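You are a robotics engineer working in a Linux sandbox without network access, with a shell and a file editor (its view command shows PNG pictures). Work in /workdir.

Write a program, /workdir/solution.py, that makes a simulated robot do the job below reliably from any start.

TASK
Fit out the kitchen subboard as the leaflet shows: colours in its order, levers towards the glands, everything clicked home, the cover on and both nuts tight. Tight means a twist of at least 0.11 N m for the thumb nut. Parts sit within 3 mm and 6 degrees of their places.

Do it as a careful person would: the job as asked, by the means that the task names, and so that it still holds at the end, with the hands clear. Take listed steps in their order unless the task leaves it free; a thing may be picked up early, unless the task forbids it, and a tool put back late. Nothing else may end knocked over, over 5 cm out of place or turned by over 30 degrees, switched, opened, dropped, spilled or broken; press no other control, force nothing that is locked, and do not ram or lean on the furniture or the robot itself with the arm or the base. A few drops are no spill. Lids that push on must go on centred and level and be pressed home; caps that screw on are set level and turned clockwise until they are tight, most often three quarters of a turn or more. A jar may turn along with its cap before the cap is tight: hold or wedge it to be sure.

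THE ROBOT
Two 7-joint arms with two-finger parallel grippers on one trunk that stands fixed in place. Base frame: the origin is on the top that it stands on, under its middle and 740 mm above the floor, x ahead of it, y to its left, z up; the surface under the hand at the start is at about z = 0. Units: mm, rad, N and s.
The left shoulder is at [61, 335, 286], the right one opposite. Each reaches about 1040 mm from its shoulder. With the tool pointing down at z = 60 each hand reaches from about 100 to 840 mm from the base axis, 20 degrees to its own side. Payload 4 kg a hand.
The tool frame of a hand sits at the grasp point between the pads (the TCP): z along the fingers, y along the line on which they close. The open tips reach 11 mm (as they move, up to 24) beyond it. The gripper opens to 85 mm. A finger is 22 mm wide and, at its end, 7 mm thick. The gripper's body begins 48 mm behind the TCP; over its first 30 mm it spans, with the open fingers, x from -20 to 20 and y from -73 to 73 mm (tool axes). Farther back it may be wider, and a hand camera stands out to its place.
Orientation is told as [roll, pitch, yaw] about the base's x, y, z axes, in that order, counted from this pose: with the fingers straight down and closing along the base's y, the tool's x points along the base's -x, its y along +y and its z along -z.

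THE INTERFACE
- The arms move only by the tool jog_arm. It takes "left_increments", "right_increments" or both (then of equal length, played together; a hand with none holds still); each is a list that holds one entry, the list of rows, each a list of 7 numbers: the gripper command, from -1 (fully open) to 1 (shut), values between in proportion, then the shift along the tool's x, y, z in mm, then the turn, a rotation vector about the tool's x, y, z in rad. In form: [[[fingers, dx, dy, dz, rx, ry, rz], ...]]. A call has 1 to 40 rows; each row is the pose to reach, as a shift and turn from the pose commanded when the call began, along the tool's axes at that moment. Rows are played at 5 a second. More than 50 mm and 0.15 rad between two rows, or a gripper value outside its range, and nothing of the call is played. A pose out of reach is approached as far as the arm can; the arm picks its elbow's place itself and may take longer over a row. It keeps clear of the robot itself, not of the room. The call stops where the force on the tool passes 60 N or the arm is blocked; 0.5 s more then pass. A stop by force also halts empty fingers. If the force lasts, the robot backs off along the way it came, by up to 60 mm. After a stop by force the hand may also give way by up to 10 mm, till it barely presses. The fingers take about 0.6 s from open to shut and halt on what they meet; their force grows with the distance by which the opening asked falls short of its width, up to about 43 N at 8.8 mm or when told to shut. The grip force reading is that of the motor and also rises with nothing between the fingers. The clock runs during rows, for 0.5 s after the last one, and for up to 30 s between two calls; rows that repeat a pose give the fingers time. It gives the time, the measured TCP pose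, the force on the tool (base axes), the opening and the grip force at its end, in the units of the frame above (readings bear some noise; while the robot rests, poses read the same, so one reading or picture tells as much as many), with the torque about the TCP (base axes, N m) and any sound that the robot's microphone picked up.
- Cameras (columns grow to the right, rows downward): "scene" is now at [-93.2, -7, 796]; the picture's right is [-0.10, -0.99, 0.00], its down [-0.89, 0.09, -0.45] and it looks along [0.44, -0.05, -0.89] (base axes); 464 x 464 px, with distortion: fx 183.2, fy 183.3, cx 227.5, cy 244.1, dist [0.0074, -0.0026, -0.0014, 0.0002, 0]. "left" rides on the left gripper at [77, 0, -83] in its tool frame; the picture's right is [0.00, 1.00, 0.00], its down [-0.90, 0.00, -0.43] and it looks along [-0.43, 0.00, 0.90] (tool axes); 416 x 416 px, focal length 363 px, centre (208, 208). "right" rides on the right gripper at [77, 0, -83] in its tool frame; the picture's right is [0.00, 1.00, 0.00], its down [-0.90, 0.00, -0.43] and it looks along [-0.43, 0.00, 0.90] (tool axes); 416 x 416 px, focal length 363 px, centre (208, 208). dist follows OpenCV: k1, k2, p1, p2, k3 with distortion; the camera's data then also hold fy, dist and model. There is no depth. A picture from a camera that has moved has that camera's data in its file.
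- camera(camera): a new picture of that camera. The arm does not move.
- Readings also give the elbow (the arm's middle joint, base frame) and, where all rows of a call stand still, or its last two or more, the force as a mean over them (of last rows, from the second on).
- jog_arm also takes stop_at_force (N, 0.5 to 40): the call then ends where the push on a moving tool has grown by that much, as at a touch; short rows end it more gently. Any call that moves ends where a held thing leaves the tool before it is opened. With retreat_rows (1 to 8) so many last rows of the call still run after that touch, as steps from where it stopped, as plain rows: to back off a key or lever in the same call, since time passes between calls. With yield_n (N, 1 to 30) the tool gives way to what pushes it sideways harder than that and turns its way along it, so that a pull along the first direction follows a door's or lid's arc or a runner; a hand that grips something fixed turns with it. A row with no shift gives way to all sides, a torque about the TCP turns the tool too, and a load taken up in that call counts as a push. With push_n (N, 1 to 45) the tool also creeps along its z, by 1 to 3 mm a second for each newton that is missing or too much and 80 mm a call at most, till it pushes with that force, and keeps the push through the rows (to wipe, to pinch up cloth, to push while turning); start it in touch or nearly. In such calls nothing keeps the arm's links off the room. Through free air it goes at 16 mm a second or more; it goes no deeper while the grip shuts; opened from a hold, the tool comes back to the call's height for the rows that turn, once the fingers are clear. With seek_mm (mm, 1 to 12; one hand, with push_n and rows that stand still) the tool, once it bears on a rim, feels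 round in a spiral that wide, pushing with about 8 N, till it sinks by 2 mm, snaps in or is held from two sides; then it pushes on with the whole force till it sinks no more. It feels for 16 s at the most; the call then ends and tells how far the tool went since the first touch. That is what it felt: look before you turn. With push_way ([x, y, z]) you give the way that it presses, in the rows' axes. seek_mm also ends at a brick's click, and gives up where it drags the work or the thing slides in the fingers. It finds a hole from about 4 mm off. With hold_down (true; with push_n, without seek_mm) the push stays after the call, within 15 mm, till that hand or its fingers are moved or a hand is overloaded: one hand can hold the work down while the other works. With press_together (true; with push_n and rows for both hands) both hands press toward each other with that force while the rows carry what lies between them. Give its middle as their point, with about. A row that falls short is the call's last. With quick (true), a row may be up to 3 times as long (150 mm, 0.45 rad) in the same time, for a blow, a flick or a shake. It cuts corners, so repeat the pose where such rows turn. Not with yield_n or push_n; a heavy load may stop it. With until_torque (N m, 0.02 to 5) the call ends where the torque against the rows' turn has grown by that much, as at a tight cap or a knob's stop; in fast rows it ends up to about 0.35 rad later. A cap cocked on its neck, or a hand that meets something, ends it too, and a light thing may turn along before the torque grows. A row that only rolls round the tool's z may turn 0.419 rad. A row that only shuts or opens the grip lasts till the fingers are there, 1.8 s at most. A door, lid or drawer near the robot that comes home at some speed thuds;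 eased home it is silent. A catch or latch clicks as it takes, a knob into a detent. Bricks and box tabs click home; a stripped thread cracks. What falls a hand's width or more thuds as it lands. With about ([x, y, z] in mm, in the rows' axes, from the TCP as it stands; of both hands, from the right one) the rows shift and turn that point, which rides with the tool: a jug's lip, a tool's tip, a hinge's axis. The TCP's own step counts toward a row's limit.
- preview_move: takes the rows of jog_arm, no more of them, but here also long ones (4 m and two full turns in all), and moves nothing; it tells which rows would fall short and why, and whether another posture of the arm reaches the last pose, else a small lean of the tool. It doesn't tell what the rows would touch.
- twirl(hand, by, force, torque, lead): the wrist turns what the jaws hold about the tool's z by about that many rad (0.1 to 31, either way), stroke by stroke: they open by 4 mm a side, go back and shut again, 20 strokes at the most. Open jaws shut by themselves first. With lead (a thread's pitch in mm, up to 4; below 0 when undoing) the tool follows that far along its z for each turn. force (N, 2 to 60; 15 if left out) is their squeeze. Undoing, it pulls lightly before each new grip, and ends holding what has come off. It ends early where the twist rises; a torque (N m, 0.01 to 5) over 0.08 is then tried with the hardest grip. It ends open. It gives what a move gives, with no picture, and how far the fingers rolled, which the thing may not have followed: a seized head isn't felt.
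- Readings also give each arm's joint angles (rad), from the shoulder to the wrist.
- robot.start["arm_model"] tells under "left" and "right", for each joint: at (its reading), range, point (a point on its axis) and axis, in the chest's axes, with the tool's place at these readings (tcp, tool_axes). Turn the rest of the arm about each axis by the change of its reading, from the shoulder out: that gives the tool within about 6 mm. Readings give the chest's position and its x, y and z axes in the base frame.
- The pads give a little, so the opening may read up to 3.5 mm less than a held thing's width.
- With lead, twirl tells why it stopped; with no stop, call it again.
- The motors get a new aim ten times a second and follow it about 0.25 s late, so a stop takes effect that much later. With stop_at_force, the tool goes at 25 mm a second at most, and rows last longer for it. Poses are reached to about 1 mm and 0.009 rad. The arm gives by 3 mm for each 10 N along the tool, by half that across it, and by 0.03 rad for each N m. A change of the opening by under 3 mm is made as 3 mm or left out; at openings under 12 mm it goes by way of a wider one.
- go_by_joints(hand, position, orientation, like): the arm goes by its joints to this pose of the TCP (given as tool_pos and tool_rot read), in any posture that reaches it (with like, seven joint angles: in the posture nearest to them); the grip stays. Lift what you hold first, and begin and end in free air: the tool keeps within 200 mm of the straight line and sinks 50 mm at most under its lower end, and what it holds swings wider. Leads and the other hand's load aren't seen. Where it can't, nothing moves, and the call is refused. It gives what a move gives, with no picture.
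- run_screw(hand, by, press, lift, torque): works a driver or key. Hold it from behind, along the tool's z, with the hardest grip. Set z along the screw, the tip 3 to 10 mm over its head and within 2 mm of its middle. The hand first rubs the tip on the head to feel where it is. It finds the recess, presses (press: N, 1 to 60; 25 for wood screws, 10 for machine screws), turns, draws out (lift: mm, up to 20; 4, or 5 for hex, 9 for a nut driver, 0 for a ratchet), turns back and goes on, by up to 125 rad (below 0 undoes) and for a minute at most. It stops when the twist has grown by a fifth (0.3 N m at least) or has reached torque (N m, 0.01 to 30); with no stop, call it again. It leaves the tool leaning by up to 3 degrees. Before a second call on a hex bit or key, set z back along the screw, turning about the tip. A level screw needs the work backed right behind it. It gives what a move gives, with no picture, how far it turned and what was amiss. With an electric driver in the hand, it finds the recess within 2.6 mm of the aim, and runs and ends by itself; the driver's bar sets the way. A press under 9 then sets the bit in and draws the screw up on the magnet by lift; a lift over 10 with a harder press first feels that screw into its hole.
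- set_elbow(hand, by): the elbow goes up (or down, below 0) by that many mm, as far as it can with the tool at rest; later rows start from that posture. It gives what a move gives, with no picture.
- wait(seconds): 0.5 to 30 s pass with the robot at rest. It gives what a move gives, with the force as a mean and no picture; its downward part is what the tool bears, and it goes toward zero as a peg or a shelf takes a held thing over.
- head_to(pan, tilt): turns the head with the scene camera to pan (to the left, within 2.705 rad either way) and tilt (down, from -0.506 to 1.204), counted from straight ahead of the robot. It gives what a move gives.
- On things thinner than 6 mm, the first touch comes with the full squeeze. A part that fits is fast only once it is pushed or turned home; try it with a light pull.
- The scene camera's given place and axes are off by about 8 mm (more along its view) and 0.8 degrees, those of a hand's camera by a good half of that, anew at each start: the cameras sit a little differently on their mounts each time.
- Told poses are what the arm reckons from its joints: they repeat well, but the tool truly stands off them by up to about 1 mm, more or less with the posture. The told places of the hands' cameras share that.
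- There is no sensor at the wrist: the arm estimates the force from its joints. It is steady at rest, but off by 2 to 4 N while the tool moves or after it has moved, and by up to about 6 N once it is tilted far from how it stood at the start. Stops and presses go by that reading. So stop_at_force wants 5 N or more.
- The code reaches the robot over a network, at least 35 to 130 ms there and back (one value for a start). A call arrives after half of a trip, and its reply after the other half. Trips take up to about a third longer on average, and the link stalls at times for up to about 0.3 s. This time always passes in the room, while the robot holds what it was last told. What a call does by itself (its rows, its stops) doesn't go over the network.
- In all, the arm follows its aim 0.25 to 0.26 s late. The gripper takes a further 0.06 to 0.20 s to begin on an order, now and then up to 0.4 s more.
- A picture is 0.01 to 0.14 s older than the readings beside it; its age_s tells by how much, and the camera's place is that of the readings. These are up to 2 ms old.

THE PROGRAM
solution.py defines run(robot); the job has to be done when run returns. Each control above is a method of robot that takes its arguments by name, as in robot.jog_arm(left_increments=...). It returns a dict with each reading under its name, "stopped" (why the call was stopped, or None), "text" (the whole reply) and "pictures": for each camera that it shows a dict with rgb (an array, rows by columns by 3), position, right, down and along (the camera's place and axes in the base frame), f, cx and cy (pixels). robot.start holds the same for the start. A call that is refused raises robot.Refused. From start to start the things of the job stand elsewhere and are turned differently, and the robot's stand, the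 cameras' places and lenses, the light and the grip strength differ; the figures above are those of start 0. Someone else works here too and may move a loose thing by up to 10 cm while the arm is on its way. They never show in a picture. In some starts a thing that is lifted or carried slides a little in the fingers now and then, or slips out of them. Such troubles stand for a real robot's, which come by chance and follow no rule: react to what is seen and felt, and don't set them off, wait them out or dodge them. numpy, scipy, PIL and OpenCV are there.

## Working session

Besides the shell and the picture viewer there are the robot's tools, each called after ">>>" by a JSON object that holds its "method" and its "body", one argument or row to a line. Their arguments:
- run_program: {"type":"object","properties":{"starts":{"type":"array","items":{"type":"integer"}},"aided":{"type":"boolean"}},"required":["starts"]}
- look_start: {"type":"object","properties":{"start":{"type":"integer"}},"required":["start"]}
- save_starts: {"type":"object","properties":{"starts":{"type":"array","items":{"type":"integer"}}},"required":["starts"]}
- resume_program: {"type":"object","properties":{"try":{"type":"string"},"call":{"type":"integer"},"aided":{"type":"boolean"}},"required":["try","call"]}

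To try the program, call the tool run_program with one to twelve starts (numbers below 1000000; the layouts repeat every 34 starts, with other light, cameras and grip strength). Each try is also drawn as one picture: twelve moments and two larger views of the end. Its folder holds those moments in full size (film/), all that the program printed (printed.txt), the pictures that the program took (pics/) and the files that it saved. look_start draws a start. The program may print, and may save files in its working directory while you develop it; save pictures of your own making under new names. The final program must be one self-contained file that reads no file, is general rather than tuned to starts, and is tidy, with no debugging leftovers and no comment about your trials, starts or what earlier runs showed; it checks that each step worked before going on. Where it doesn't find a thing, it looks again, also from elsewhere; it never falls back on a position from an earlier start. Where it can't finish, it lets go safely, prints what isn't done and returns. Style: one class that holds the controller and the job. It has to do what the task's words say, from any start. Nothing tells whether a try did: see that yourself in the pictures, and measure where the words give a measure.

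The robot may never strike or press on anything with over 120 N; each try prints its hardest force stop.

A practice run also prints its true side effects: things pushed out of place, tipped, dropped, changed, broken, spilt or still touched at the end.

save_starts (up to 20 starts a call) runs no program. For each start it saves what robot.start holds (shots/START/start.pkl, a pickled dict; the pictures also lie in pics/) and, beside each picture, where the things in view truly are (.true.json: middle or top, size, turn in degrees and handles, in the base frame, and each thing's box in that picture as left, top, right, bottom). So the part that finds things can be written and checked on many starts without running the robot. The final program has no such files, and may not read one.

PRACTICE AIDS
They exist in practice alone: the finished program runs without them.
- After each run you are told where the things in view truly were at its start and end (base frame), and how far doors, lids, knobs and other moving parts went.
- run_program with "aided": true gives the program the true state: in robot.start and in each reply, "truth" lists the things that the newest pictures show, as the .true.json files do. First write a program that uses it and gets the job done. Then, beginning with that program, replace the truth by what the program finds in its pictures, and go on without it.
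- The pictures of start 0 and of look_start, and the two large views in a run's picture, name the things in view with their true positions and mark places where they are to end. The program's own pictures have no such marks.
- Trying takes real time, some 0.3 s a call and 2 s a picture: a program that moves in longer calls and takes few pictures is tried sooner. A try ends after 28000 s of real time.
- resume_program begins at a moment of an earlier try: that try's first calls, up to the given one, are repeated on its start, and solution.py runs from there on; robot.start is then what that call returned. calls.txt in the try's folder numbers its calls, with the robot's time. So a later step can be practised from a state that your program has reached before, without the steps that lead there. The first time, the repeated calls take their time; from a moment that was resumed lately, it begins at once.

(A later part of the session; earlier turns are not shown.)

```bash
cd /workdir; sed -n 1,345p dev/src/50_job.py
```

```text
# ------------------------------------------------------------------------------------------- job

def require(condition, trouble):
    """Ends the attempt at hand unless something holds."""
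    if not condition:
        raise RuntimeError(trouble)


def name_of(thing):
    return COLOUR_NAMES[thing.tint] + thing.shape.name


class Fitter:
    """The controller and the job."""

    def __init__(self, robot):
        self.robot = robot
        self.reading = dict(robot.start)
        chest = pose(self.reading["chest position"])
        chest[:3, :3] = np.transpose(self.reading["chest axes"])
        self.arms = [Record(hand=hand, chain=chain_of(self.reading["arm_model"][hand], chest), aim=self.tool(hand),
                            mount=None, opening=WIDEST_OPENING, held=None, exit=[], parked=False, setbacks=[])
                     for hand in SHOULDERS]
        self.enclosure = self.leaflet = self.cells = self.outlooks = None
        self.steps = leaflet_steps()
        self.seated, self.loose, self.last_seen = [], [], []

    # ---- readings and short moves

    def call(self, control, **arguments):
        reply = getattr(self.robot, control)(**arguments)
        self.reading.update(reply, heard=reply.get("heard") or "")
        return reply

    def tool(self, hand):
        """The measured pose of a hand."""
        tool = pose(self.reading[hand + "_tool_pos"])
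        tool[:3, :3] = Rotation.from_euler("xyz", self.reading[hand + "_tool_rot"]).as_matrix()
        return tool @ TOOL_DOWN

    def check_load(self, arm):
        """Ends the attempt if what a hand held has slipped out."""
        if arm.held and self.reading[arm.hand + "_gripper_width"] < arm.held.width - 5:
            self.last_seen.append(self.tool(arm.hand)[:3, 3])
            name, arm.held = name_of(arm.held), None
            raise RuntimeError(f"the {name} slipped out")

    def follow(self, arm, poses, rest=1, **options):
        """Moves a hand straight through poses. Returns whether it got to the last one without a stop."""
        rows = [row for leg in zip([arm.aim] + poses, poses) for row in between(*leg, 30)] + poses[-1:] * rest
        steps = [inverse(arm.aim) @ row for row in rows[:40]]
        grip = 1 - 2 * arm.opening / WIDEST_OPENING
        increments = [[grip, *step[:3, 3].tolist(), *turn_of(step).tolist()] for step in steps]
        stopped = self.call("jog_arm", **{arm.hand + "_increments": [increments]}, **options)["stopped"]
        arm.aim, arm.parked = self.tool(arm.hand), False
        distance, angle = apart(poses[-1], arm.aim)
        if not stopped and distance < 1.8 and angle < 0.016:
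            error = inverse(poses[-1]) @ arm.aim
            arm.aim = poses[-1] @ pose(0.3 * error[:3, 3], 0.3 * turn_of(error))
        self.check_load(arm)
        return not stopped and distance < 4 and angle < 0.04

    def set_opening(self, arm, opening):
        if opening != arm.opening:
            arm.opening = min(opening, WIDEST_OPENING)
            self.follow(arm, [arm.aim])

    def creep(self, arm, poses):
        """Moves a hand through poses near other things, and ends the attempt where it is held up."""
        arrived = self.follow(arm, poses, stop_at_force=10)
        if not arrived and math.dist(arm.aim[:3, 3], poses[-1][:3, 3]) > 3:
            arm.setbacks.append(poses[-1])
            raise RuntimeError("the hand was held up on its way")

    def withdraw(self, arm):
        """Takes a hand back up from among the things on the table."""
        higher = [tool for tool in arm.exit if tool[2, 3] > arm.aim[2, 3] + 1]
        if higher:
            self.follow(arm, higher)
        arm.exit = []

    def settle(self, arm, frame):
        """Brings what a hand holds to a pose as exactly as the arm can."""
        goal, corners = frame @ inverse(arm.held.pose), arm.held.shape.outline
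        for _ in range(4):
            arm.aim = self.tool(arm.hand)
            errors = moved(arm.aim @ arm.held.pose, corners) - moved(frame, corners)
            if abs(errors[:, :2]).max() < 0.4:
                return
            self.follow(arm, [goal], stop_at_force=10)

    def press(self, arm, force, seconds, **options):
        """Presses straight down, then eases off again. Returns what was heard."""
        self.follow(arm, [arm.aim], rest=5 * seconds, push_n=force, push_way=(-arm.aim[2, :3]).tolist(), **options)
        heard = self.reading["heard"]
        for _ in range(3):
            left = self.reading[arm.hand + "_wrist_force"][2]
            if left > 6:
                self.follow(arm, [pose(0.35 * left * Z) @ arm.aim])
        return heard

    # ---- the room

    def body(self, things):
        """The robot's trunk, the enclosure with what is in it, the leaflet and some loose things."""
        things = [self.enclosure, self.leaflet] + self.seated + things
        return joined([TRUNK] + [placed(thing.pose, thing.shape.body) for thing in things])

    def others(self, thing):
        return [other for other in self.loose if other is not thing]

    def scene(self, loose, slack=0.0):
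        """All that a hand must keep clear of, grown by margins, with points along its edges."""
        things = [(thing, 1.2 - slack) for thing in [self.enclosure] + self.seated]
        things += [(self.leaflet, 8 - slack)] + [(thing, 3 - slack) for thing in loose]
        bodies = [grown(placed(thing.pose, thing.shape.body), margin) for thing, margin in things]
        bodies += [grown(TRUNK, 7 - slack), grown(TABLE_TOP, 1 - slack), grown(placed(self.enclosure.pose, WALLS), 20)]
        return Record(body=joined(bodies), bare=self.body(loose), rail=self.enclosure.pose[:3, 0],
                      points=np.vstack([moved(thing.pose, thing.shape.outline) for thing, _ in things]),
                      margins=np.concatenate([np.full(len(thing.shape.outline), margin) for thing, margin in things]))

    def arm_body(self, arm, whole=True):
        """An arm as it stands, with its whole hand or only the fingers."""
        tool, elbow = self.tool(arm.hand), self.reading[arm.hand + "_elbow"]
        hand = hand_model(round(min(self.reading[arm.hand + "_gripper_width"], WIDEST_OPENING)))
        return joined([beam(SHOULDERS[arm.hand], elbow, 55), beam(elbow, moved(tool, -HAND_LENGTH * Z), 50),
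                       placed(tool, hand.body if whole else hand.fingers)])

    def tall_things(self):
        return joined([TRUNK, placed(self.leaflet.pose, LEAFLET.body), placed(self.enclosure.pose, WALLS)])

    def on_free_table(self, points):
        """Which points lie over the table, beside the enclosure and the leaflet."""
        x, y, _ = moved(inverse(self.enclosure.pose), points).T
        across, back, _ = moved(inverse(self.leaflet.pose), points).T
        inside = (TABLE_X[0] < x) & (x < TABLE_X[1]) & (TABLE_Y[0] < y) & (y < TABLE_Y[1] - 10)
        return inside & ((abs(x) > 140) | (abs(y) > 90)) & ((abs(across) > 210) | (back < 0) | (back > 193))

    # ---- long moves

    def leeway(self, arm, angles, world):
        """How much room an arm and its load have to spare at some joint angles."""
        shoulder, elbow, wrist, tool = limbs(arm.chain, angles)
        points = hand_model(round(arm.held.width if arm.held else arm.opening)).sparse
        if arm.held:
            points = np.vstack([points, moved(arm.held.pose, arm.held.shape.outline)])
        points = moved(tool, points)
        upper_arm, forearm = np.linspace(shoulder, elbow, 10), np.linspace(elbow, wrist, 8)
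        to_own_arm = np.linalg.norm(points[::4, None] - upper_arm[:7], axis=2).min()
        to_links = gaps(world, np.vstack([upper_arm[5:], forearm]), 90).min()
        return min(points[:, 2].min() - TRAVEL_HEIGHT, gaps(world, points).min() - 15, to_links - 58, to_own_arm - 75)

    def route(self, arm, goal):
        """Joint angles that lead an arm to a pose, with nothing in the way from each to the next."""
        world = joined([self.tall_things()] + [self.arm_body(other) for other in self.arms if other is not arm])
        start, end = np.array(self.reading[arm.hand + "_joint angles"]), postures(arm.hand, goal[None])[0][0]
        least = min(self.leeway(arm, start, world), self.leeway(arm, end, world), 0) - 3
        tools = [pose(lift * Z) @ tool for tool in (arm.aim, goal) for lift in (50, 120, 220)]
        ends = [bearing_of(arm.hand, tool) for tool in (arm.aim, goal)]
        for bearing, yaw in ends + [np.mean(ends, 0)]:
            tools += [drawn_in(arm.hand, bearing, yaw + turn, *place) for turn in (-1.5, 0, 1.5, 3)
                      for place in ((190, 300), (290, 340), (330, 170), (480, 200), (430, 380))]
        angles, ease = postures(arm.hand, np.array(tools))
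        nodes = np.array([start, end] + [row for row in angles[ease > 0] if self.leeway(arm, row, world) > least])
        changes = abs(nodes[:, None] - nodes)
        costs = changes.max(2) + 0.15 * changes.sum(2) + 0.3

        @lru_cache(None)
        def is_clear(first, second):
            rows = np.linspace(nodes[first], nodes[second], math.ceil(changes[first, second].max() / 0.06) + 1)
            return all(self.leeway(arm, row, world) > least for row in rows)

        while (onward := dijkstra(costs, indices=1, return_predecessors=True)[1])[0] >= 0:
            path = [0]
            while path[-1] != 1:
                path.append(onward[path[-1]])
            blocked = next((leg for leg in zip(path, path[1:]) if not is_clear(*leg)), None)
            if not blocked:
                return nodes[path]
            costs[blocked] = costs[blocked[::-1]] = np.inf
        arm.setbacks.append(goal)
        raise RuntimeError("no clear way for the arm was found")

    def swing(self, arm, goal):
        """Takes a hand through free air to a pose, by its joints."""
        route, stations = self.route(arm, goal), []
        for first, second in zip(route, route[1:]):
            count = max(1, math.ceil(max(abs(second - first)[:2].max(), abs(second - first)[4] / 1.5) / 1.2))
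            stations += list(np.linspace(first, second, count + 1)[1:])
        tools = [limbs(arm.chain, angles)[3] for angles in stations[:-1]] + [goal]
        arm.parked = False
        for angles, tool in zip(stations, tools):
            orientation = Rotation.from_matrix((tool @ TOOL_DOWN)[:3, :3]).as_euler("xyz")
            try:
                self.call("go_by_joints", hand=arm.hand, position=tool[:3, 3].tolist(),
                          orientation=orientation.tolist(), like=angles.tolist())
            except self.robot.Refused:
                break
            finally:
                arm.aim = self.tool(arm.hand)
            self.check_load(arm)
            if self.reading["stopped"]:
                break
        if apart(goal, arm.aim)[0] > 5 or apart(goal, arm.aim)[1] > 0.05:
            arm.setbacks.append(goal)
            raise RuntimeError("the arm didn't get where it should")

    def travel(self, arm, goal):
        """Takes a hand to a pose, with the other arm out of the way."""
        for other in self.arms:
            if other is not arm:
                self.park(other)
        self.swing(arm, goal)

    def park(self, arm):
        """Folds an arm away to its own side, as far as the walls allow."""
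        if not arm.parked:
            goals = [drawn_in(arm.hand, MIRROR[arm.hand] * angle) for angle in np.radians(np.arange(-25, 96, 10))]
            room = [gaps(self.tall_things(), moved(goal, hand_model(85).sparse)).min() > 20 for goal in goals[1:]]
            self.swing(arm, goals[(room + [False]).index(False)])
            arm.parked = True

    def seconds_to(self, arm, angles):
        """About how long an arm takes to get to each of some postures."""
        changes = abs(angles - self.reading[arm.hand + "_joint angles"]).max(1)
        return 6 + changes / 0.35 + 15 * arm.parked

    # ---- looking

    def picture(self, arm):
        """A view from a hand's camera."""
        view = view_of(self.call("camera", camera=arm.hand)["pictures"][arm.hand])
        view.tool = self.tool(arm.hand)
        if arm.mount is None:
            arm.mount, arm.lens = inverse(view.tool) @ view.camera, view
        view.camera = view.tool @ arm.mount
        view.colours = np.float32(view.rgb) @ OPPONENTS.T
        view.robot = depth_map(view, joined([TRUNK] + [self.arm_body(other, other is not arm) for other in self.arms]), 3)
        return view

    def viewpoints(self, arm, points, distances, slants, turns):
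        """Tool poses from which a hand's camera has one of some points in the middle of its picture."""
        tools, world = [], self.tall_things()
        for point, distance, slant, turn in itertools.product(points, distances, slants, range(turns)):
            tool = turned(Z, turn * math.tau / turns) @ turned(Y, 0.4445 - slant) @ TOOL_DOWN
            camera = tool @ NOMINAL_MOUNT
            tools.append(pose(point - distance * camera[:3, 2] - camera[:3, 3]) @ tool)
        tools = np.array(tools)
        hands = ((tool, moved(tool, hand_model(85).sparse)) for tool in tools[postures(arm.hand, tools)[1] > 10])
        return [tool for tool, hand in hands if hand[:, 2].min() > HOVER_HEIGHT and gaps(world, hand).min() > 25]

    def look_from(self, arm, tool):
        """A view from a tool pose; None if the arm can't get there."""
        try:
            self.set_opening(arm, WIDEST_OPENING)
            self.travel(arm, tool)
        except RuntimeError:
            return None
        return self.picture(arm)

    def find_enclosure(self):
        """Draws the arms in, and finds the enclosure and the leaflet with the head camera."""
        for arm in self.arms:
            goal = drawn_in(arm.hand, *bearing_of(arm.hand, arm.aim), height=380)
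            self.follow(arm, [pose((380 - arm.aim[2, 3]) * Z) @ arm.aim, goal])
        view = view_of(self.call("camera", camera="scene")["pictures"]["scene"])
        found = spot_enclosure(view)[0]
        choices = [(*spot_leaflet(view, way), way) for way in (found, found @ turned(Z, math.pi))]
        _, leaflet, enclosure = max(choices, key=lambda choice: choice[0])
        self.enclosure, self.leaflet = Record(shape=ENCLOSURE, pose=enclosure), Record(shape=LEAFLET, pose=leaflet)

    def calibrate(self, arm):
        """Finds a hand camera's true mount and the enclosure's pose from views that differ much."""
        middle = moved(self.enclosure.pose, 20 * Z)
        tools = np.array(self.viewpoints(arm, [middle], (270, 370), (-0.25, 0, 0.25, 0.45, 0.7), 16))
        cameras = tools @ NOMINAL_MOUNT
        tools = tools[cast(self.tall_things(), cameras[:, :3, 3], cameras[:, :3, 2], 25)[0] > 380]
        traits = np.c_[tools[:, :3, 0], 1.6 * tools[:, :3, 2], tools[:, 2, 3] / 200]
        chosen, views = [tools[:, 2, 2].argmin()], []
        for count in (7, 11, 16):
            while len(chosen) < count:
                chosen.append(np.linalg.norm(traits[:, None] - traits[chosen], axis=2).min(1).argmax())
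            left = list(tools[chosen[len(views):]])
            while left:
                nearest = self.seconds_to(arm, postures(arm.hand, np.array(left))[0]).argmin()
                views.append(self.look_from(arm, left.pop(nearest)))
            usable = [view for view in views if view]
            first = calibrated(usable, arm.mount, self.enclosure.pose)
            if second := first and calibrated(usable, *first):
                arm.mount, self.enclosure.pose = second
                return usable
        raise RuntimeError("the enclosure wasn't found")

    def survey(self):
        """Finds the enclosure, the leaflet and the parts."""
        self.find_enclosure()
        views = [view for arm in self.arms for view in self.calibrate(arm)]
        near = [view for view in views if in_sight(view, moved(self.leaflet.pose, LEAFLET.outline)).mean() > 0.12]
        if near:
            frame = best_nearby(near, LEAFLET, self.leaflet.pose, np.arange(-24, 25, 2), np.radians(np.arange(-4, 4.1, 0.5)))
            self.leaflet.pose = fitted(near, LEAFLET, frame, (6, 4, 2))
        cells = moved(self.enclosure.pose, grid(np.arange(-660, 661, 40), np.arange(-380, 441, 40), [15]))
        self.cells = cells[self.on_free_table(cells)]
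        self.outlooks = [self.outlooks_of(arm) for arm in self.arms]
        for count in range(len(views)):
            self.take_stock(views[:count + 1])
        self.explore(self.steps, 40, views)

    def covered(self, view, world):
        """Which cells of the table a view shows well."""
        rays = view.camera[:3, 3] - self.cells
        steep = rays[:, 2] > 0.72 * np.linalg.norm(rays, axis=1)
        seen = steep & within(view, projected(view, self.cells), 25)
        seen[seen] = in_sight(view, self.cells[seen], world)
        return seen

    def outlooks_of(self, arm):
        """Poses from which a hand may look over the table, and the cells that each shows."""
        points = moved(self.enclosure.pose, grid(np.linspace(-560, 560, 9), np.linspace(-300, 340, 6), [0]))
        tools = np.array(self.viewpoints(arm, points, (330, 440), (0.05, 0.3, 0.55), 6))
        angles, world, cells = postures(arm.hand, tools)[0], grown(self.tall_things(), 6), []
        for tool, row in zip(tools, angles):
            shoulder, elbow, wrist, _ = limbs(arm.chain, row)
            own = [beam(shoulder, elbow, 60), beam(elbow, wrist, 55), placed(tool, hand_model(85).fingers)]
            view = Record(camera=tool @ arm.mount, focal=arm.lens.focal, centre=arm.lens.centre,
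                          size=arm.lens.size, robot=np.full((1, 1), np.inf))
            cells.append(self.covered(view, joined([world] + own)))
        return Record(arm=arm, tools=tools, angles=angles, cells=np.array(cells, np.float32))

    def take_stock(self, views, doubted=None):
        """Brings the map of loose things up to date with the last of some views.

        A thing that isn't found again stays unless the bare table shows in its place, or it is doubted.
        """
        view, fixed = views[-1], self.body([])
        prepare(view, self.enclosure.pose)
        expected, hidden = [], []
        for thing in self.loose:
            shown = in_sight(view, moved(thing.pose, thing.shape.outline), fixed).mean()
            (expected if thing is doubted or shown > 0.7 else hidden).append(thing)
        gone = [thing for thing in self.loose if is_gone(view, thing, self.body([]))]
        hidden = [thing for thing in hidden if not any(thing is other for other in gone)]
        found = sightings(views, self.body(hidden), self.on_free_table, expected)
        for thing in expected:
            again = [other for other in found if overlap(other, thing)]
```

```bash
cd /workdir; sed -n 346,700p dev/src/50_job.py
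```

```text
            for other in again:
                if other.tint is None and other.shape is thing.shape:
                    other.tint = thing.tint
            if not again and (thing is doubted or any(thing is other for other in gone)):
                gone.append(thing)
            elif not again:
                hidden.append(thing)
        self.last_seen += [middle_of(thing) for thing in gone]
        self.loose = hidden + found

    def candidates(self, step):
        """The loose things that may serve for a step, the surest first."""
        things = [thing for thing in self.loose if thing.shape is step.shape and thing.tint == step.tint]
        return sorted(things, key=lambda thing: -thing.score)

    def missing(self, steps):
        """Those of some steps for which no part is known."""
        names = [name_of(step) for step in steps]
        return [step for k, step in enumerate(steps) if len(self.candidates(step)) < names[:k + 1].count(names[k])]

    def explore(self, steps, most_views, views=()):
        """Looks round till the parts for some steps are known, first where things went missing."""
        views = list(views)
        distances = np.linalg.norm(self.cells - self.enclosure.pose[:3, 3], axis=1)
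        chances = 0.1 + np.exp(-(distances / 600) ** 4)
        for place in self.last_seen:
            chances += 40 * np.exp(-(np.linalg.norm((self.cells - place)[:, :2], axis=1) / 110) ** 2)
        for view in views:
            chances[self.covered(view, self.body([]))] *= 0.25
        appeal = [np.ones(len(outlook.tools)) for outlook in self.outlooks]
        for _ in range(most_views):
            if not self.missing(steps):
                break
            merits = [weights * (outlook.cells @ chances) / self.seconds_to(outlook.arm, outlook.angles)
                      for outlook, weights in zip(self.outlooks, appeal)]
            side = int(np.argmax([merit.max() for merit in merits]))
            outlook, tool = self.outlooks[side], self.outlooks[side].tools[merits[side].argmax()]
            appeal[side] *= 1 - np.exp(-((outlook.tools - tool)[:, :3] ** 2 @ (2, 2, 2, 1e-4)).sum(1))
            if view := self.look_from(outlook.arm, tool):
                views.append(view)
                self.take_stock(views)
                chances[self.covered(view, self.body([]))] *= 0.25
        self.last_seen = []

    def measure(self, arm):
        """Finds how a hand holds its load. Returns the view."""
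        view, held = self.picture(arm), arm.held
        axes, frame = view.tool[:3, [2, 0, 1]], view.tool @ held.pose
        slid = best_nearby([view], held.shape, frame, np.arange(-12, 13), np.radians(np.arange(-15, 16, 1.5)), axes)
        fits = [fitted([view], held.shape, start, (2, 1.2, 0.6), IN_FINGERS, axes=axes) for start in (frame, slid)]
        supports = [support(matched_edges(view, held.shape, fit, 2)) for fit in fits]
        held.pose = inverse(view.tool) @ fits[int(supports[1] > supports[0] + 0.08)]
        return view

    def enclosure_in(self, view, things):
        """The enclosure's pose as a close view shows it, which cancels the arm's own small errors."""
        bodies = [placed(thing.pose, thing.shape.body) for thing in self.seated + things]
        world = grown(joined(bodies), 1.5)
        return fitted([view], ENCLOSURE, self.enclosure.pose, (1.5, 1, 0.6), NEARLY_KNOWN, world)

    # ---- planning

    def efforts(self, arm, frames, grasps, tilt_cost):
        """The cost of each grasp of a thing at each of some poses, which all have the same side up."""
        tilts = tilts_over_table(frames[0], grasps)
        usable = np.nonzero(np.isfinite(tilts))[0]
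        result = np.full((len(frames), len(tilts)), np.inf)
        if len(usable):
            tools = (frames[:, None] @ grasps.poses[usable]).reshape(-1, 4, 4)
            ease = postures(arm.hand, tools)[1]
            costs = np.where(ease > 0, 8 * np.exp(-abs(ease) / 15), np.inf)
            for tool in arm.setbacks:
                costs += 20 * np.exp(-((tools - tool)[:, :3] ** 2 @ (10, 10, 10, 1e-4)).sum(1))
            result[:, usable] = costs.reshape(len(frames), -1) + tilt_cost * tilts[usable] ** 2
        return result

    def transfer(self, scene, model, thing, arms, grasps, goals, goal_costs, step=None):
        """The best move that takes a thing, or what is in hand already, to one of some poses."""
        options = []
        for number, arm in enumerate(arms):
            taking = grasps.costs + (self.efforts(arm, thing.pose[None], grasps, 14)[0] if thing else 0)
            usable = np.nonzero(np.isfinite(taking))[0]
            putting = self.efforts(arm, goals, some_of(grasps, usable), 40 if step else 14)
            totals = taking[usable] + goal_costs[:, None] + putting + 2 * arm.parked
            goal, index = np.nonzero(np.isfinite(totals))
            options += zip(totals[goal, index].tolist(), [number] * len(goal), goal.tolist(), usable[index].tolist())

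        @lru_cache(None)
        def way(number, goal, index):
            frame, seating = (thing.pose, None) if goal is None else (goals[goal], step)
            return access(arms[number].hand, scene, model, frame, grasps.poses[index], grasps.widths[index], seating)

        @lru_cache(None)
        def cramped(goal, index):
            frame = thing.pose if goal is None else goals[goal]
            return is_cramped(scene, frame @ grasps.poses[index], grasps.widths[index])

        moves = []
        for cost, number, goal, index in sorted(options):
            if len(moves) > 7 or moves and cost > moves[0].cost or way.cache_info().misses > 3000:
                break
            if thing and cramped(None, index) or cramped(goal, index):
                continue
            take = way(number, None, index) if thing else None
            if (take or not thing) and (put := way(number, goal, index)):
                moves.append(Record(arm=arms[number], thing=thing, grasp=grasps.poses[index], take=take, put=put,
                                    width=grasps.widths[index], step=step,
                                    cost=cost + put.cost + (take.cost if take else 0)))
                moves.sort(key=lambda move: move.cost)
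        return moves[0] if moves else None

    def seating(self, step, thing, arms):
        """The best move that takes a thing straight to a step's seat."""
        grasps = GRASPS[step.shape.name]
        usable = tilts_over_table(step.seat, grasps) < (0.06 if step.shape is NUT else MOST_SEATING_TILT)
        if step.shape is NUT:
            usable &= np.linalg.norm(grasps.poses[:, :2, 3], axis=1) < 1.5
        seats = self.enclosure.pose @ step.seat @ np.array(step.shape.symmetries)
        scene = self.scene(self.others(thing) if thing else [])
        return self.transfer(scene, step.shape, thing, arms, some_of(grasps, usable), seats, np.zeros(len(seats)), step)

    def open_spots(self, model, thing, scene):
        """Places on the table with room for a thing, and costs for those that are tight or awkward."""
        spots = moved(self.enclosure.pose, grid(np.arange(-500, 501, 40), np.arange(-340, 261, 40), [RELEASE_HEIGHT]))
        world = joined([scene.bare, self.tall_things()])
        room = np.min([gaps(world, spots + height * Z, 300) for height in (0, 25, 90)], 0) - model.radius
        spans = np.linalg.norm((spots[:, None] - list(SHOULDERS.values()))[..., :2], axis=2)
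        costs = 20 * np.exp(-abs(room) / 25) + (((spans - 460) / 110) ** 2).sum(1) + np.maximum(240 - spots[:, 0], 0) / 6
        if thing:
            costs += 15 * np.exp(-(np.linalg.norm(spots - middle_of(thing), axis=1) / 100) ** 2)
        return spots[room > 8], costs[room > 8]

    def onward_grasps(self, step, rest):
        """By which arms and grasps a part goes on from a resting pose: to its seat, or upright."""
        if rest[2, 2] > 0.9:
            moves = [self.seating(step, None, [arm]) for arm in self.arms]
            return [(move.arm, only(move.grasp, move.width, move.cost)) for move in moves if move]
        grasps = GRASPS[step.shape.name]
        costs = grasps.costs + 14 * sum(tilts_over_table(frame, grasps) ** 2 for frame in (rest, pose(RELEASE_HEIGHT * Z)))
        return [(arm, some_of(grasps, [costs.argmin()])) for arm in self.arms if np.isfinite(costs.min())]

    def staging(self, model, thing, arms, grasps, step=None, loose=None):
        """The best move that sets a thing down in the open: upright if it can, and handy for a step."""
        scene = self.scene(self.others(thing) if loose is None else loose)
        spots, spot_costs = self.open_spots(model, thing, scene)
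        for up in [up for up in model.ups if len(spots) and (up[2] >= 0 or not thing)]:
            rests = [turned(Z, k * math.tau / 12) @ resting(model, up) for k in range(12)]
            frames = np.array([pose(spot) @ rest for spot in spots for rest in rests])
            lying, costs = pose(-RELEASE_HEIGHT * Z) @ frames, np.repeat(spot_costs, len(rests))
            onward = self.onward_grasps(step, rests[0]) if step else []
            options = [grasp.costs[0] + self.efforts(arm, lying, grasp, 14)[:, 0] for arm, grasp in onward]
            costs += np.min(options + [np.full(len(frames), 90)], 0)
            order = np.argsort(costs)
            handy = (k for k in order[:500] if not onward or any(
                np.isfinite(option[k]) and access(arm.hand, scene, model, lying[k], grasp.poses[0], grasp.widths[0])
                for (arm, grasp), option in zip(onward, options)))
            turns = np.array(model.symmetries[::max(model.folds // 2, 1)])[:1 if up[2] else 2]
            for some in list(itertools.islice(handy, 80)), order[:1600:11]:
                goals = (frames[some, None] @ turns).reshape(-1, 4, 4)
                if len(goals) and (move := self.transfer(scene, model, thing, arms, grasps, goals,
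                                                         np.repeat(costs[some], len(turns)))):
                    return move
        return None

    def freeing(self, thing, step, depth=2):
        """A move that takes a thing into the open, or else one that takes away what hinders that."""
        model, grasps = thing.shape, GRASPS[thing.shape.name]
        if move := self.staging(model, thing, self.arms, grasps, step):
            return move
        if depth and (move := self.staging(model, thing, self.arms, grasps, loose=[])):
            for other in self.others(thing):
                if not access(move.arm.hand, self.scene([other]), model, thing.pose, move.grasp, move.width):
                    if clearing := self.freeing(other, None, depth - 1):
                        return clearing
        return None

    def plan(self, step):
        """The next move for a step: to the seat if there is one, else one that prepares for that."""
        things = self.candidates(step)[:sum(name_of(other) == name_of(step) for other in self.steps)]
        require(things, f"no {name_of(step)} was found")
        if moves := [move for thing in things if (move := self.seating(step, thing, self.arms))]:
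            return min(moves, key=lambda move: move.cost)
        for thing in things:
            if move := self.freeing(thing, step):
                return move
        raise RuntimeError(f"no way to take hold of the {name_of(step)} was found")

    # ---- handling

    def pick(self, move):
        """Looks closely at a thing, takes hold of it and lifts it."""
        arm, known = move.arm, move.thing
        self.set_opening(arm, WIDEST_OPENING)
        self.travel(arm, move.take.empty[-1])
        self.take_stock([self.picture(arm)], known)
        matches = [(apart(thing.pose @ turn, known.pose), thing, thing.pose @ turn)
                   for thing in self.candidates(known) for turn in known.shape.symmetries]
        matches = [(angle, thing, frame) for (distance, angle), thing, frame in matches if distance < 20 and angle < 0.3]
        require(matches, f"the {name_of(known)} wasn't where it had been")
        _, thing, frame = min(matches, key=lambda match: match[0])
        take = access(arm.hand, self.scene(self.others(thing), 0.7), thing.shape, frame, move.grasp, move.width)
        require(take, f"the {name_of(thing)} couldn't be taken as planned")
        self.set_opening(arm, take.opening)
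        arm.exit = take.empty
        self.creep(arm, take.empty[::-1])
        error = inverse(take.tool) @ self.tool(arm.hand)
        self.set_opening(arm, 0)
        if not -4.5 < self.reading[arm.hand + "_gripper_width"] - move.width < 2.5:
            self.set_opening(arm, take.opening)
            arm.setbacks.append(take.tool)
            raise RuntimeError(f"the fingers missed the {name_of(thing)}")
        grasp = move.grasp @ pose(error[:3, 3] * (1, 0, 1), turn_of(error) * Y)
        arm.held = Record(shape=thing.shape, tint=thing.tint, width=move.width, pose=inverse(grasp))
        self.loose = self.others(thing)
        arm.exit = take.loaded
        self.withdraw(arm)

    def release(self, arm, put):
        """Lets go of a thing and takes the hand away."""
        arm.held, arm.exit = None, put.empty
        self.set_opening(arm, put.opening)
        self.withdraw(arm)

    def lower(self, arm, frame, beyond):
        """Lowers a load towards a pose till it touches. Returns how far over that pose it then is."""
        self.follow(arm, [pose(-beyond * Z) @ frame @ inverse(arm.held.pose)], stop_at_force=7)
        return self.height_over(arm, frame)

    def height_over(self, arm, frame):
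        return (self.tool(arm.hand) @ arm.held.pose - frame)[2, 3]

    def put_down(self, move):
        """Sets what a hand holds down on the table."""
        arm, held, frame = move.arm, move.arm.held, move.put.frame
        self.travel(arm, move.put.loaded[-1])
        self.measure(arm)
        put = access(arm.hand, self.scene(self.loose, 1), held.shape, frame, inverse(held.pose), held.width)
        require(put, f"the {name_of(held)} has slid in the fingers")
        arm.exit = put.loaded
        self.creep(arm, put.loaded[::-1])
        if self.lower(arm, frame, 6) > 3:
            arm.setbacks.append(put.tool)
            raise RuntimeError("something is in the way on the table")
        template = max((item for item in TEMPLATES if item.model is held.shape),
                       key=lambda item: max(item.frame[2, :3] @ (frame @ turn)[2, :3] for turn in held.shape.symmetries))
        frame = max((frame @ turn for turn in held.shape.symmetries), key=lambda way: way[2, :3] @ template.frame[2, :3])
        frame = pose(-RELEASE_HEIGHT * Z) @ frame
        self.loose.append(Record(shape=held.shape, tint=held.tint, pose=frame, template=template, score=1.0))
        self.release(arm, put)

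    def line_up(self, arm, step, frame):
        """Measures a load and the enclosure from where the hand is. Returns the access to the seat."""
        view, held = self.measure(arm), arm.held
        enclosure = self.enclosure_in(view, [Record(shape=held.shape, pose=view.tool @ held.pose)])
        put = access(arm.hand, self.scene(self.loose, 1), held.shape, frame, inverse(held.pose), held.width, step)
        require(put, f"the {name_of(held)} has slid in the fingers")
        return put, enclosure @ inverse(self.enclosure.pose) @ frame

    def insert(self, move):
        """Takes what a hand holds to its seat and home."""
        arm, step, held = move.arm, move.step, move.arm.held
        self.travel(arm, move.put.loaded[-1])
        put, seat = self.line_up(arm, step, move.put.frame)
        arm.exit = put.loaded[1:]
        entry = pose(step.aside * self.enclosure.pose[:3, 0] + step.entry * Z) @ seat @ inverse(held.pose)
        self.creep(arm, [pose((arm.aim - entry)[2, 3] * Z) @ entry, entry])
        put, seat = self.line_up(arm, step, move.put.frame)
        self.settle(arm, pose(step.entry * Z + min(step.aside, 0.4) * self.enclosure.pose[:3, 0]) @ seat)
        arm.exit = [pose(step.entry * Z) @ put.tool] + put.loaded[1:]
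        if self.lower(arm, seat, 2) > step.early + 1.5:
            self.press(arm, min(step.force, 20), 2, seek_mm=3)
            require(self.height_over(arm, seat) < step.early + 1.5, f"the {name_of(step)} didn't go in")
        if step.shape is NUT:
            self.tighten(arm, seat)
        else:
            heard = self.press(arm, step.force, 4)
            require(heard or self.height_over(arm, seat) < 1.5, f"the {name_of(step)} didn't go home")
        self.release(arm, put)
        self.seated.append(Record(shape=step.shape, tint=step.tint, pose=move.put.frame))
        self.steps.pop(0)

    def tighten(self, arm, seat):
        """Turns a nut that sits on its stud down till it is tight."""
        arm.held = None
        for _ in range(8):
            reply = self.call("twirl", hand=arm.hand, by=31, force=15, torque=0.3, lead=1.0)
            arm.aim, arm.opening = self.tool(arm.hand), self.reading[arm.hand + "_gripper_width"]
            if reply["stopped"]:
                break

    def recover(self):
        """Gets the hands back up and empty after an attempt has failed."""
        for arm, _ in itertools.product(self.arms, range(4)):
            try:
                self.withdraw(arm)
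                if held := arm.held:
                    move = self.staging(held.shape, None, [arm], only(inverse(held.pose), held.width), self.steps[0])
                    require(move, "no room to set a part down was found")
                    self.put_down(move)
            except RuntimeError:
                continue

    # ---- the job

    def attempt(self, step):
        """Makes one move for a step."""
        if self.last_seen:
            self.explore(self.steps, 8)
        self.explore([step], 40)
        move = self.plan(step)
        self.pick(move)
        if move.step:
            self.insert(move)
        else:
            self.put_down(move)

    def fit(self, step):
        """Works at a step till it is done."""
        for _ in range(14):
            try:
                self.attempt(step)
            except RuntimeError as trouble:
                self.note(trouble)
                self.recover()
            if not self.steps or self.steps[0] is not step:
                return
        raise RuntimeError(f"the {name_of(step)} couldn't be fitted")

    def note(self, trouble):
        print(f"Trying again: {trouble}.")

    def run(self):
        try:
            self.survey()
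            while self.steps:
                self.fit(self.steps[0])
            for arm in self.arms:
                self.park(arm)
        except RuntimeError as trouble:
            print(f"Stopped: {trouble}. Not done: {', '.join(map(name_of, self.steps))}.")


def run(robot):
    Fitter(robot).run()
```

```bash
cd /workdir; cat dev/src/30_vision.py dev/src/35_edges.py
```

```text
# ---------------------------------------------------------------------------------------- vision

NOMINAL_MOUNT = pose((77, 0, -83), -0.4445 * Y) @ turned(Z, math.pi / 2)


def view_of(picture):
    """A picture without distortion, with its camera's told pose."""
    camera = pose(picture["position"])
    axes = np.transpose([picture["right"], picture["down"], picture["along"]])
    camera[:3, :3] = Rotation.from_matrix(axes).as_matrix()
    focal = np.array([picture["f"], picture.get("fy", picture["f"])])
    centre = np.array([picture["cx"], picture["cy"]]) - 0.5
    rgb = np.ascontiguousarray(picture["rgb"], np.uint8)
    if "dist" in picture:
        lens = np.array([[focal[0], 0, centre[0]], [0, focal[1], centre[1]], [0, 0, 1]])
        rgb = cv2.undistort(rgb, lens, np.array(picture["dist"], float))
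    return Record(camera=camera, focal=focal, centre=centre, rgb=rgb, size=np.array(rgb.shape[1::-1]))


def projected(view, points, camera=None):
    """The pixels of points; far outside the picture for those behind the camera."""
    camera = view.camera if camera is None else camera
    local = (points - camera[:3, 3]) @ camera[:3, :3]
    return local[..., :2] / np.maximum(local[..., 2:], 1e-3) * view.focal + view.centre


def rays_through(view, pixels, camera=None):
    camera = view.camera if camera is None else camera
    rays = np.c_[(pixels - view.centre) / view.focal, np.ones(len(pixels))] @ camera[:3, :3].T
    return rays / np.linalg.norm(rays, axis=1)[:, None]


def within(view, pixels, border=0):
    return ((pixels >= border) & (pixels <= view.size - 1 - border)).all(-1)


def looked_up(image, pixels, channels=Ellipsis):
    """The values of an image at the pixels nearest to those given."""
    columns, rows = (np.clip(pixels[..., k] + 0.5, 0, image.shape[1 - k] - 1).astype(int) for k in (0, 1))
    return image[rows, columns, channels]


def laid_out(view, points, places, frame=np.eye(4)):
    """The pixels of model points, for each of the places (x, y, yaw) in a frame that it may lie at."""
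    lens = np.diag([*view.focal, 1.0])
    lens[:2, 2] = view.centre
    x, y, z, origin = (lens @ (inverse(view.camera) @ frame)[:3]).T[:, :, None]
    cosine, sine = np.cos(places[:, 2]), np.sin(places[:, 2])
    columns = (cosine * x + sine * y, cosine * y - sine * x, z, origin + places[:, 0] * x + places[:, 1] * y)
    image = np.float32(np.dstack(np.broadcast_arrays(*columns))) @ np.float32(np.c_[points, np.ones(len(points))].T)
    return np.moveaxis(image[:2] / np.maximum(image[2], 1e-3), 0, 2)


def on_table(place):
    return pose((place[0], place[1], 0), place[2] * Z)


def overview(view):
    """How colourless and how light each pixel is, compared with the table ahead of the robot."""
    logs = np.log(view.rgb + np.float32(8))
    warmth, light = logs[..., 0] - logs[..., 2], logs.mean(2)
    ahead = projected(view, grid(np.arange(100, 500, 8), np.arange(-400, 400, 8), [0]))
    table = looked_up(warmth, ahead) > np.percentile(looked_up(warmth, ahead), 40)
    warmth, light = (image - np.median(looked_up(image, ahead[table])) for image in (warmth, light))
    return np.clip(-2 * warmth, 0, 1), light


def spot_enclosure(view):
    """Likely poses of the enclosure in a head picture, best first; each may be back to front."""
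    plain, light = overview(view)
    pattern = np.ones((49, 69), np.float32)
    pattern[5:-5, 5:-5] = 0
    pattern /= -pattern.sum()
    pattern[8:-8, 8:-8] = 1 / (33 * 53)
    steps = np.arange(-900.0, 901, 5)
    found = []
    for yaw in np.radians(np.arange(0, 180, 2.5)):
        points = moved(turned(Z, yaw), np.dstack([*np.meshgrid(steps, steps), np.full((361, 361), 20)]))
        pixels = projected(view, points)
        score, glare = (cv2.matchTemplate(looked_up(image, pixels), pattern, cv2.TM_CCORR)
                        for image in (plain, light))
        score -= 0.6 * np.maximum(glare, 0)
        score[points[24:-24, 34:-34, 0] < 100] = -1
        row, across = np.unravel_index(score.argmax(), score.shape)
        found.append((score.max(), *points[row + 24, across + 34, :2], yaw))
    return [on_table(place) for _, *place in sorted(found, reverse=True)]


def spot_leaflet(view, enclosure):
    """The score and the pose of the leaflet behind the enclosure in a head picture."""
    plain, light = overview(view)
    white = plain * np.clip(1 + 1.5 * light, 0, 1)
    slope = np.array([[1, 0, 0], [0, 0.49, 0.87]])
    across, up = np.linspace(-190, 190, 16), np.linspace(15, 290, 10)
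    inner = np.vstack([grid(across, [8, 150, 296]), grid([-202, 202], up)]) @ slope
    outer = np.vstack([grid(across, [-12], [0]), np.vstack([grid(across, [316]), grid([-222, 222], up)]) @ slope])
    best = (-1, None)
    for yaw in np.radians(np.arange(-24, 25, 2)):
        places = grid(np.arange(-180, 181, 6), np.arange(90, 280, 6), [yaw])
        inside, outside = (looked_up(white, laid_out(view, points, places, enclosure))
                           for points in (inner, outer))
        scores = inside.mean(1) - outside.mean(1)
        if scores.max() > best[0]:
            best = (scores.max(), enclosure @ on_table(places[scores.argmax()]))
    return best


OPPONENTS = np.float32([[1, 1, 1], [3, -3, 0], [1.2, 1.2, -2.4]]) / 3
EDGE_BINS = 8
# How readily a fitted pose may shift along and turn about three axes.
ON_TABLE = np.array([10, 10, 0.1, 0.0005, 0.0005, 0.2])
IN_FINGERS = np.array([0.6, 1, 0.15, 0.002, 0.002, 0.02])
NEARLY_KNOWN = np.array([0.3, 0.3, 0.05, 0.0003, 0.0003, 0.001])


def depth_map(view, body, margin):
    """The distance to a body at each pixel, in steps of four pixels."""
    columns, rows = (np.arange(1.5, side, 4) for side in view.size)
    rays = rays_through(view, grid(rows, columns)[:, ::-1])
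    depth = np.float32(cast(body, view.camera[:3, 3], rays, margin)[0]).reshape(len(rows), -1)
    return cv2.resize(depth, tuple(view.size.tolist()), interpolation=cv2.INTER_NEAREST)


def edge_responses(view, spread):
    """For each edge direction, how well an edge of it shows within some pixels; from 0 to 1."""
    image = cv2.GaussianBlur(view.colours, (0, 0), 0.7)
    dx, dy = (cv2.Sobel(image, cv2.CV_32F, k, 1 - k, scale=1 / 8) for k in (1, 0))
    xx, xy, yy = (dx * dx).sum(2), (dx * dy).sum(2), (dy * dy).sum(2)
    strength = np.sqrt(np.hypot(xx - yy, 2 * xy)) / (image[..., 0] + 30)
    strength = np.clip((strength - 0.012) / 0.05, 0, 1)
    double = np.arctan2(2 * xy, xx - yy)
    disc = cv2.getStructuringElement(cv2.MORPH_ELLIPSE, (2 * spread + 1,) * 2)
    return np.dstack([cv2.dilate(strength * np.maximum(np.cos(double - math.tau * k / EDGE_BINS), 0) ** 2, disc)
                      for k in range(EDGE_BINS)])


def edge_bin(normals):
    return np.round(np.arctan2(normals[..., 1], normals[..., 0]) * EDGE_BINS / math.pi).astype(int) % EDGE_BINS


def in_sight(view, points, world=None):
    """Which points lie in a picture with neither the robot nor a given body before them."""
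    pixels, rays = projected(view, points), points - view.camera[:3, 3]
    ranges = np.linalg.norm(rays, axis=1)
    seen = within(view, pixels, 4) & (ranges < looked_up(view.robot, pixels))
    if world is not None:
        rays = rays[seen] / ranges[seen, None]
        seen[seen] = cast(world, view.camera[:3, 3], rays, 1.0)[0] > ranges[seen] - 4
    return seen


def shown_edges(view, model, frame, world=None):
    """The points of a model that make edges in a view, with their pixels and the edges' normals."""
    camera = inverse(frame) @ view.camera
    points, ways = model.edges
    rays = points - camera[:3, 3]
    ranges = np.linalg.norm(rays, axis=1)
    seen = cast(model.body, camera[:3, 3], rays / ranges[:, None], -0.02)[0] > ranges - 0.3
    seen[seen] = in_sight(view, moved(frame, points[seen]), world)
    points, pixels = points[seen], projected(view, points[seen], camera)
    along = projected(view, points + ways[seen], camera) - pixels
    lengths = np.linalg.norm(along, axis=1)
    normals = along[:, ::-1] * (-1, 1) / (lengths[:, None] + 1e-9)
    rays = [rays_through(view, pixels + 0.2 * side * normals, camera) for side in SIDES]
    (near, paint, facing), (far, other_paint, other_facing) = (cast(model.body, camera[:3, 3], ray) for ray in rays)
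    step = abs(((rays[0] * near[:, None] - rays[1] * far[:, None]) * facing).sum(1))
    shown = (paint != other_paint) | ((facing * other_facing).sum(1) < 0.8) | (step > 1.5)
    shown &= lengths * ranges[seen] > 0.35 * view.focal[0]
    outward = (far > 1e5).astype(int) - (near > 1e5)
    return Record(points=points[shown], pixels=pixels[shown], normals=normals[shown], outward=outward[shown])


def matched_edges(view, model, frame, radius, world=None):
    """A model's edges in a view, each with the place and weight of the nearest edge of the picture."""
    edges = shown_edges(view, model, frame, world)
    if not len(edges.points):
        edges.offsets = edges.lines = edges.weights = np.zeros(0)
        return edges
    steps = np.arange(-radius - 1, radius + 1.01, 0.25)
    across = edges.pixels[:, None] + steps[:, None] * edges.normals[:, None]
    along = edges.normals[:, None, ::-1] * (-1, 1)
    before, middle, after = (cv2.remap(view.colours, np.float32(across + k * along), None, cv2.INTER_CUBIC)
                             for k in (-1.5, 0, 1.5))
    profile = (before + middle + after) / 3
    slope = np.linalg.norm(profile[:, 4:] - profile[:, :-4], axis=2)
    aslant = np.linalg.norm(after - before, axis=2)[:, 2:-2] / 3
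    contrast = (slope - aslant) / (profile[:, 2:-2, 0] + 30)
    steps = steps[2:-2]
    peaks = (slope[:, 1:-1] >= slope[:, :-2]) & (slope[:, 1:-1] > slope[:, 2:])
    merit = peaks * np.sqrt(np.clip(contrast[:, 1:-1], 0, 0.4)) * np.exp(-(steps[1:-1] / radius) ** 2)
    best, rows = merit.argmax(1) + 1, np.arange(len(merit))
    left, top, right = (slope[rows, best + k] for k in (-1, 0, 1))
    edges.offsets = steps[best] + np.clip((left - right) / np.minimum(left - 2 * top + right, -1e-6), -1, 1) / 8
    edges.lines = (edges.pixels * edges.normals).sum(1) + edges.offsets
    edges.weights = (merit.max(1) > 0) * np.clip((contrast[rows, best] - 0.02) / 0.08, 0, 1)
    return edges


def edge_errors(view, edges, frame, centre):
    """The errors of matched edges in pixels, and their slopes as the model and as the camera move."""
    points = moved(frame, edges.points)
    local = moved(inverse(view.camera), points)
    errors = (projected(view, points) * edges.normals).sum(1) - edges.lines
    flat = edges.normals * view.focal / local[:, 2:]
    slope = np.c_[flat, -(flat * local[:, :2]).sum(1) / local[:, 2]]
    outer = slope @ view.camera[:3, :3].T
    return errors, np.c_[outer, np.cross(points - centre, outer)], -np.c_[slope, np.cross(local, slope)]


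def robust_step(errors, slopes, weights, scale, spread, so_far):
    """The change that best cancels errors, heedless of outliers and within an expected spread."""
    step, prior = np.zeros(len(spread)), 1 / np.square(spread)
    for _ in range(4):
        trust = weights / (1 + ((errors + slopes @ step) / scale) ** 2)
        step = -np.linalg.solve(slopes.T @ (slopes * trust[:, None]) + np.diag(prior),
                                slopes.T @ (trust * errors) + prior * so_far)
    return step


def nudged(frame, centre, step):
    """A pose shifted, and turned about a point."""
    return pose(centre + step[:3], step[3:]) @ pose(-centre) @ frame


def fitted(views, model, frame, reaches=(3.5, 2, 1.2, 0.6), spread=ON_TABLE, world=None, axes=np.eye(3)):
    """The pose that lays a model's edges on those of the pictures, sought within shrinking reaches.

    spread: how readily it may shift along and turn about the given axes.
    """
    basis, so_far = np.kron(np.eye(2), axes), np.zeros(6)
    for reach in reaches:
        centre, parts = moved(frame, model.middle), []
        for view in views:
            radius = round(max(1.5, reach * view.focal[0] / math.dist(view.camera[:3, 3], centre)) * 2) / 2
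            edges = matched_edges(view, model, frame, radius, world)
            parts.append((*edge_errors(view, edges, frame, centre)[:2], edges.weights,
                          np.full(len(edges.points), 0.3 * radius)))
        errors, slopes, weights, scales = map(np.concatenate, zip(*parts))
        step = robust_step(errors, slopes @ basis, weights, scales, spread, so_far)
        frame, so_far = nudged(frame, centre, basis @ step), so_far + step
    return frame


def support(edges):
    """The share of matched edges that the picture shows in their places."""
    return (edges.weights * np.exp(-(edges.offsets / 0.9) ** 2)).sum() / max(len(edges.points), 1)


def best_nearby(views, model, frame, shifts, turns, axes=np.eye(3), world=None):
    """Of a pose's neighbours in the plane of the first two axes, the one whose edges show best."""
    plane = pose(moved(frame, model.middle))
    plane[:3, :3] = axes
    places = grid(shifts, shifts, turns)
    scores = np.zeros(len(places))
    for view in views:
        edges = shown_edges(view, model, frame, world)
        some = slice(None, None, len(edges.points) // 200 + 1)
        pixels = laid_out(view, moved(inverse(plane) @ frame, edges.points[some]), places, plane)
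        scores += looked_up(edge_responses(view, 1), pixels, edge_bin(edges.normals[some])).sum(1)
    return plane @ on_table(places[scores.argmax()]) @ inverse(plane) @ frame


def calibrated(views, mount, enclosure):
    """A hand camera's mount and the enclosure's pose from several views; None if too few show it."""
    matches = []
    for view in views:
        frame = best_nearby([view], ENCLOSURE, enclosure, np.arange(-26, 27, 2), np.radians(np.arange(-5, 6)))
        frame = fitted([view], ENCLOSURE, frame, (4, 3, 2, 1), np.array([10, 10, 10, 0.02, 0.02, 0.05]))
        edges = matched_edges(view, ENCLOSURE, frame, 1.5)
        if support(edges) > 0.4 and len(edges.points) > 150:
            matches.append((view, edges))
    if len(matches) < 4:
        return None
    spread = np.r_[30, 30, 10, 0.003, 0.003, 0.1, [6] * 3, [0.012] * 3,
                   ([0.3] * 3 + [0.001] * 3) * len(matches)]
    so_far, weights = np.zeros(len(spread)), np.concatenate([edges.weights for _, edges in matches]) / 4
    for scale in (20, 5, 1, 0.5, 0.5):
        errors, slopes = [], []
        for k, (view, edges) in enumerate(matches):
            own = slice(12 + 6 * k, 18 + 6 * k)
            view.camera = view.tool @ mount @ pose(*so_far[own].reshape(2, 3))
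            error, by_model, by_camera = edge_errors(view, edges, enclosure, enclosure[:3, 3])
            slope = np.c_[by_model, by_camera, np.zeros((len(error), len(spread) - 12))]
            slope[:, own] = by_camera
            errors.append(error)
            slopes.append(slope)
        step = robust_step(np.concatenate(errors), np.vstack(slopes), weights, scale, spread, so_far)
        enclosure = nudged(enclosure, enclosure[:3, 3], step[:6])
        mount, so_far = mount @ pose(step[6:9], step[9:12]), so_far + step
    return mount, enclosure
```

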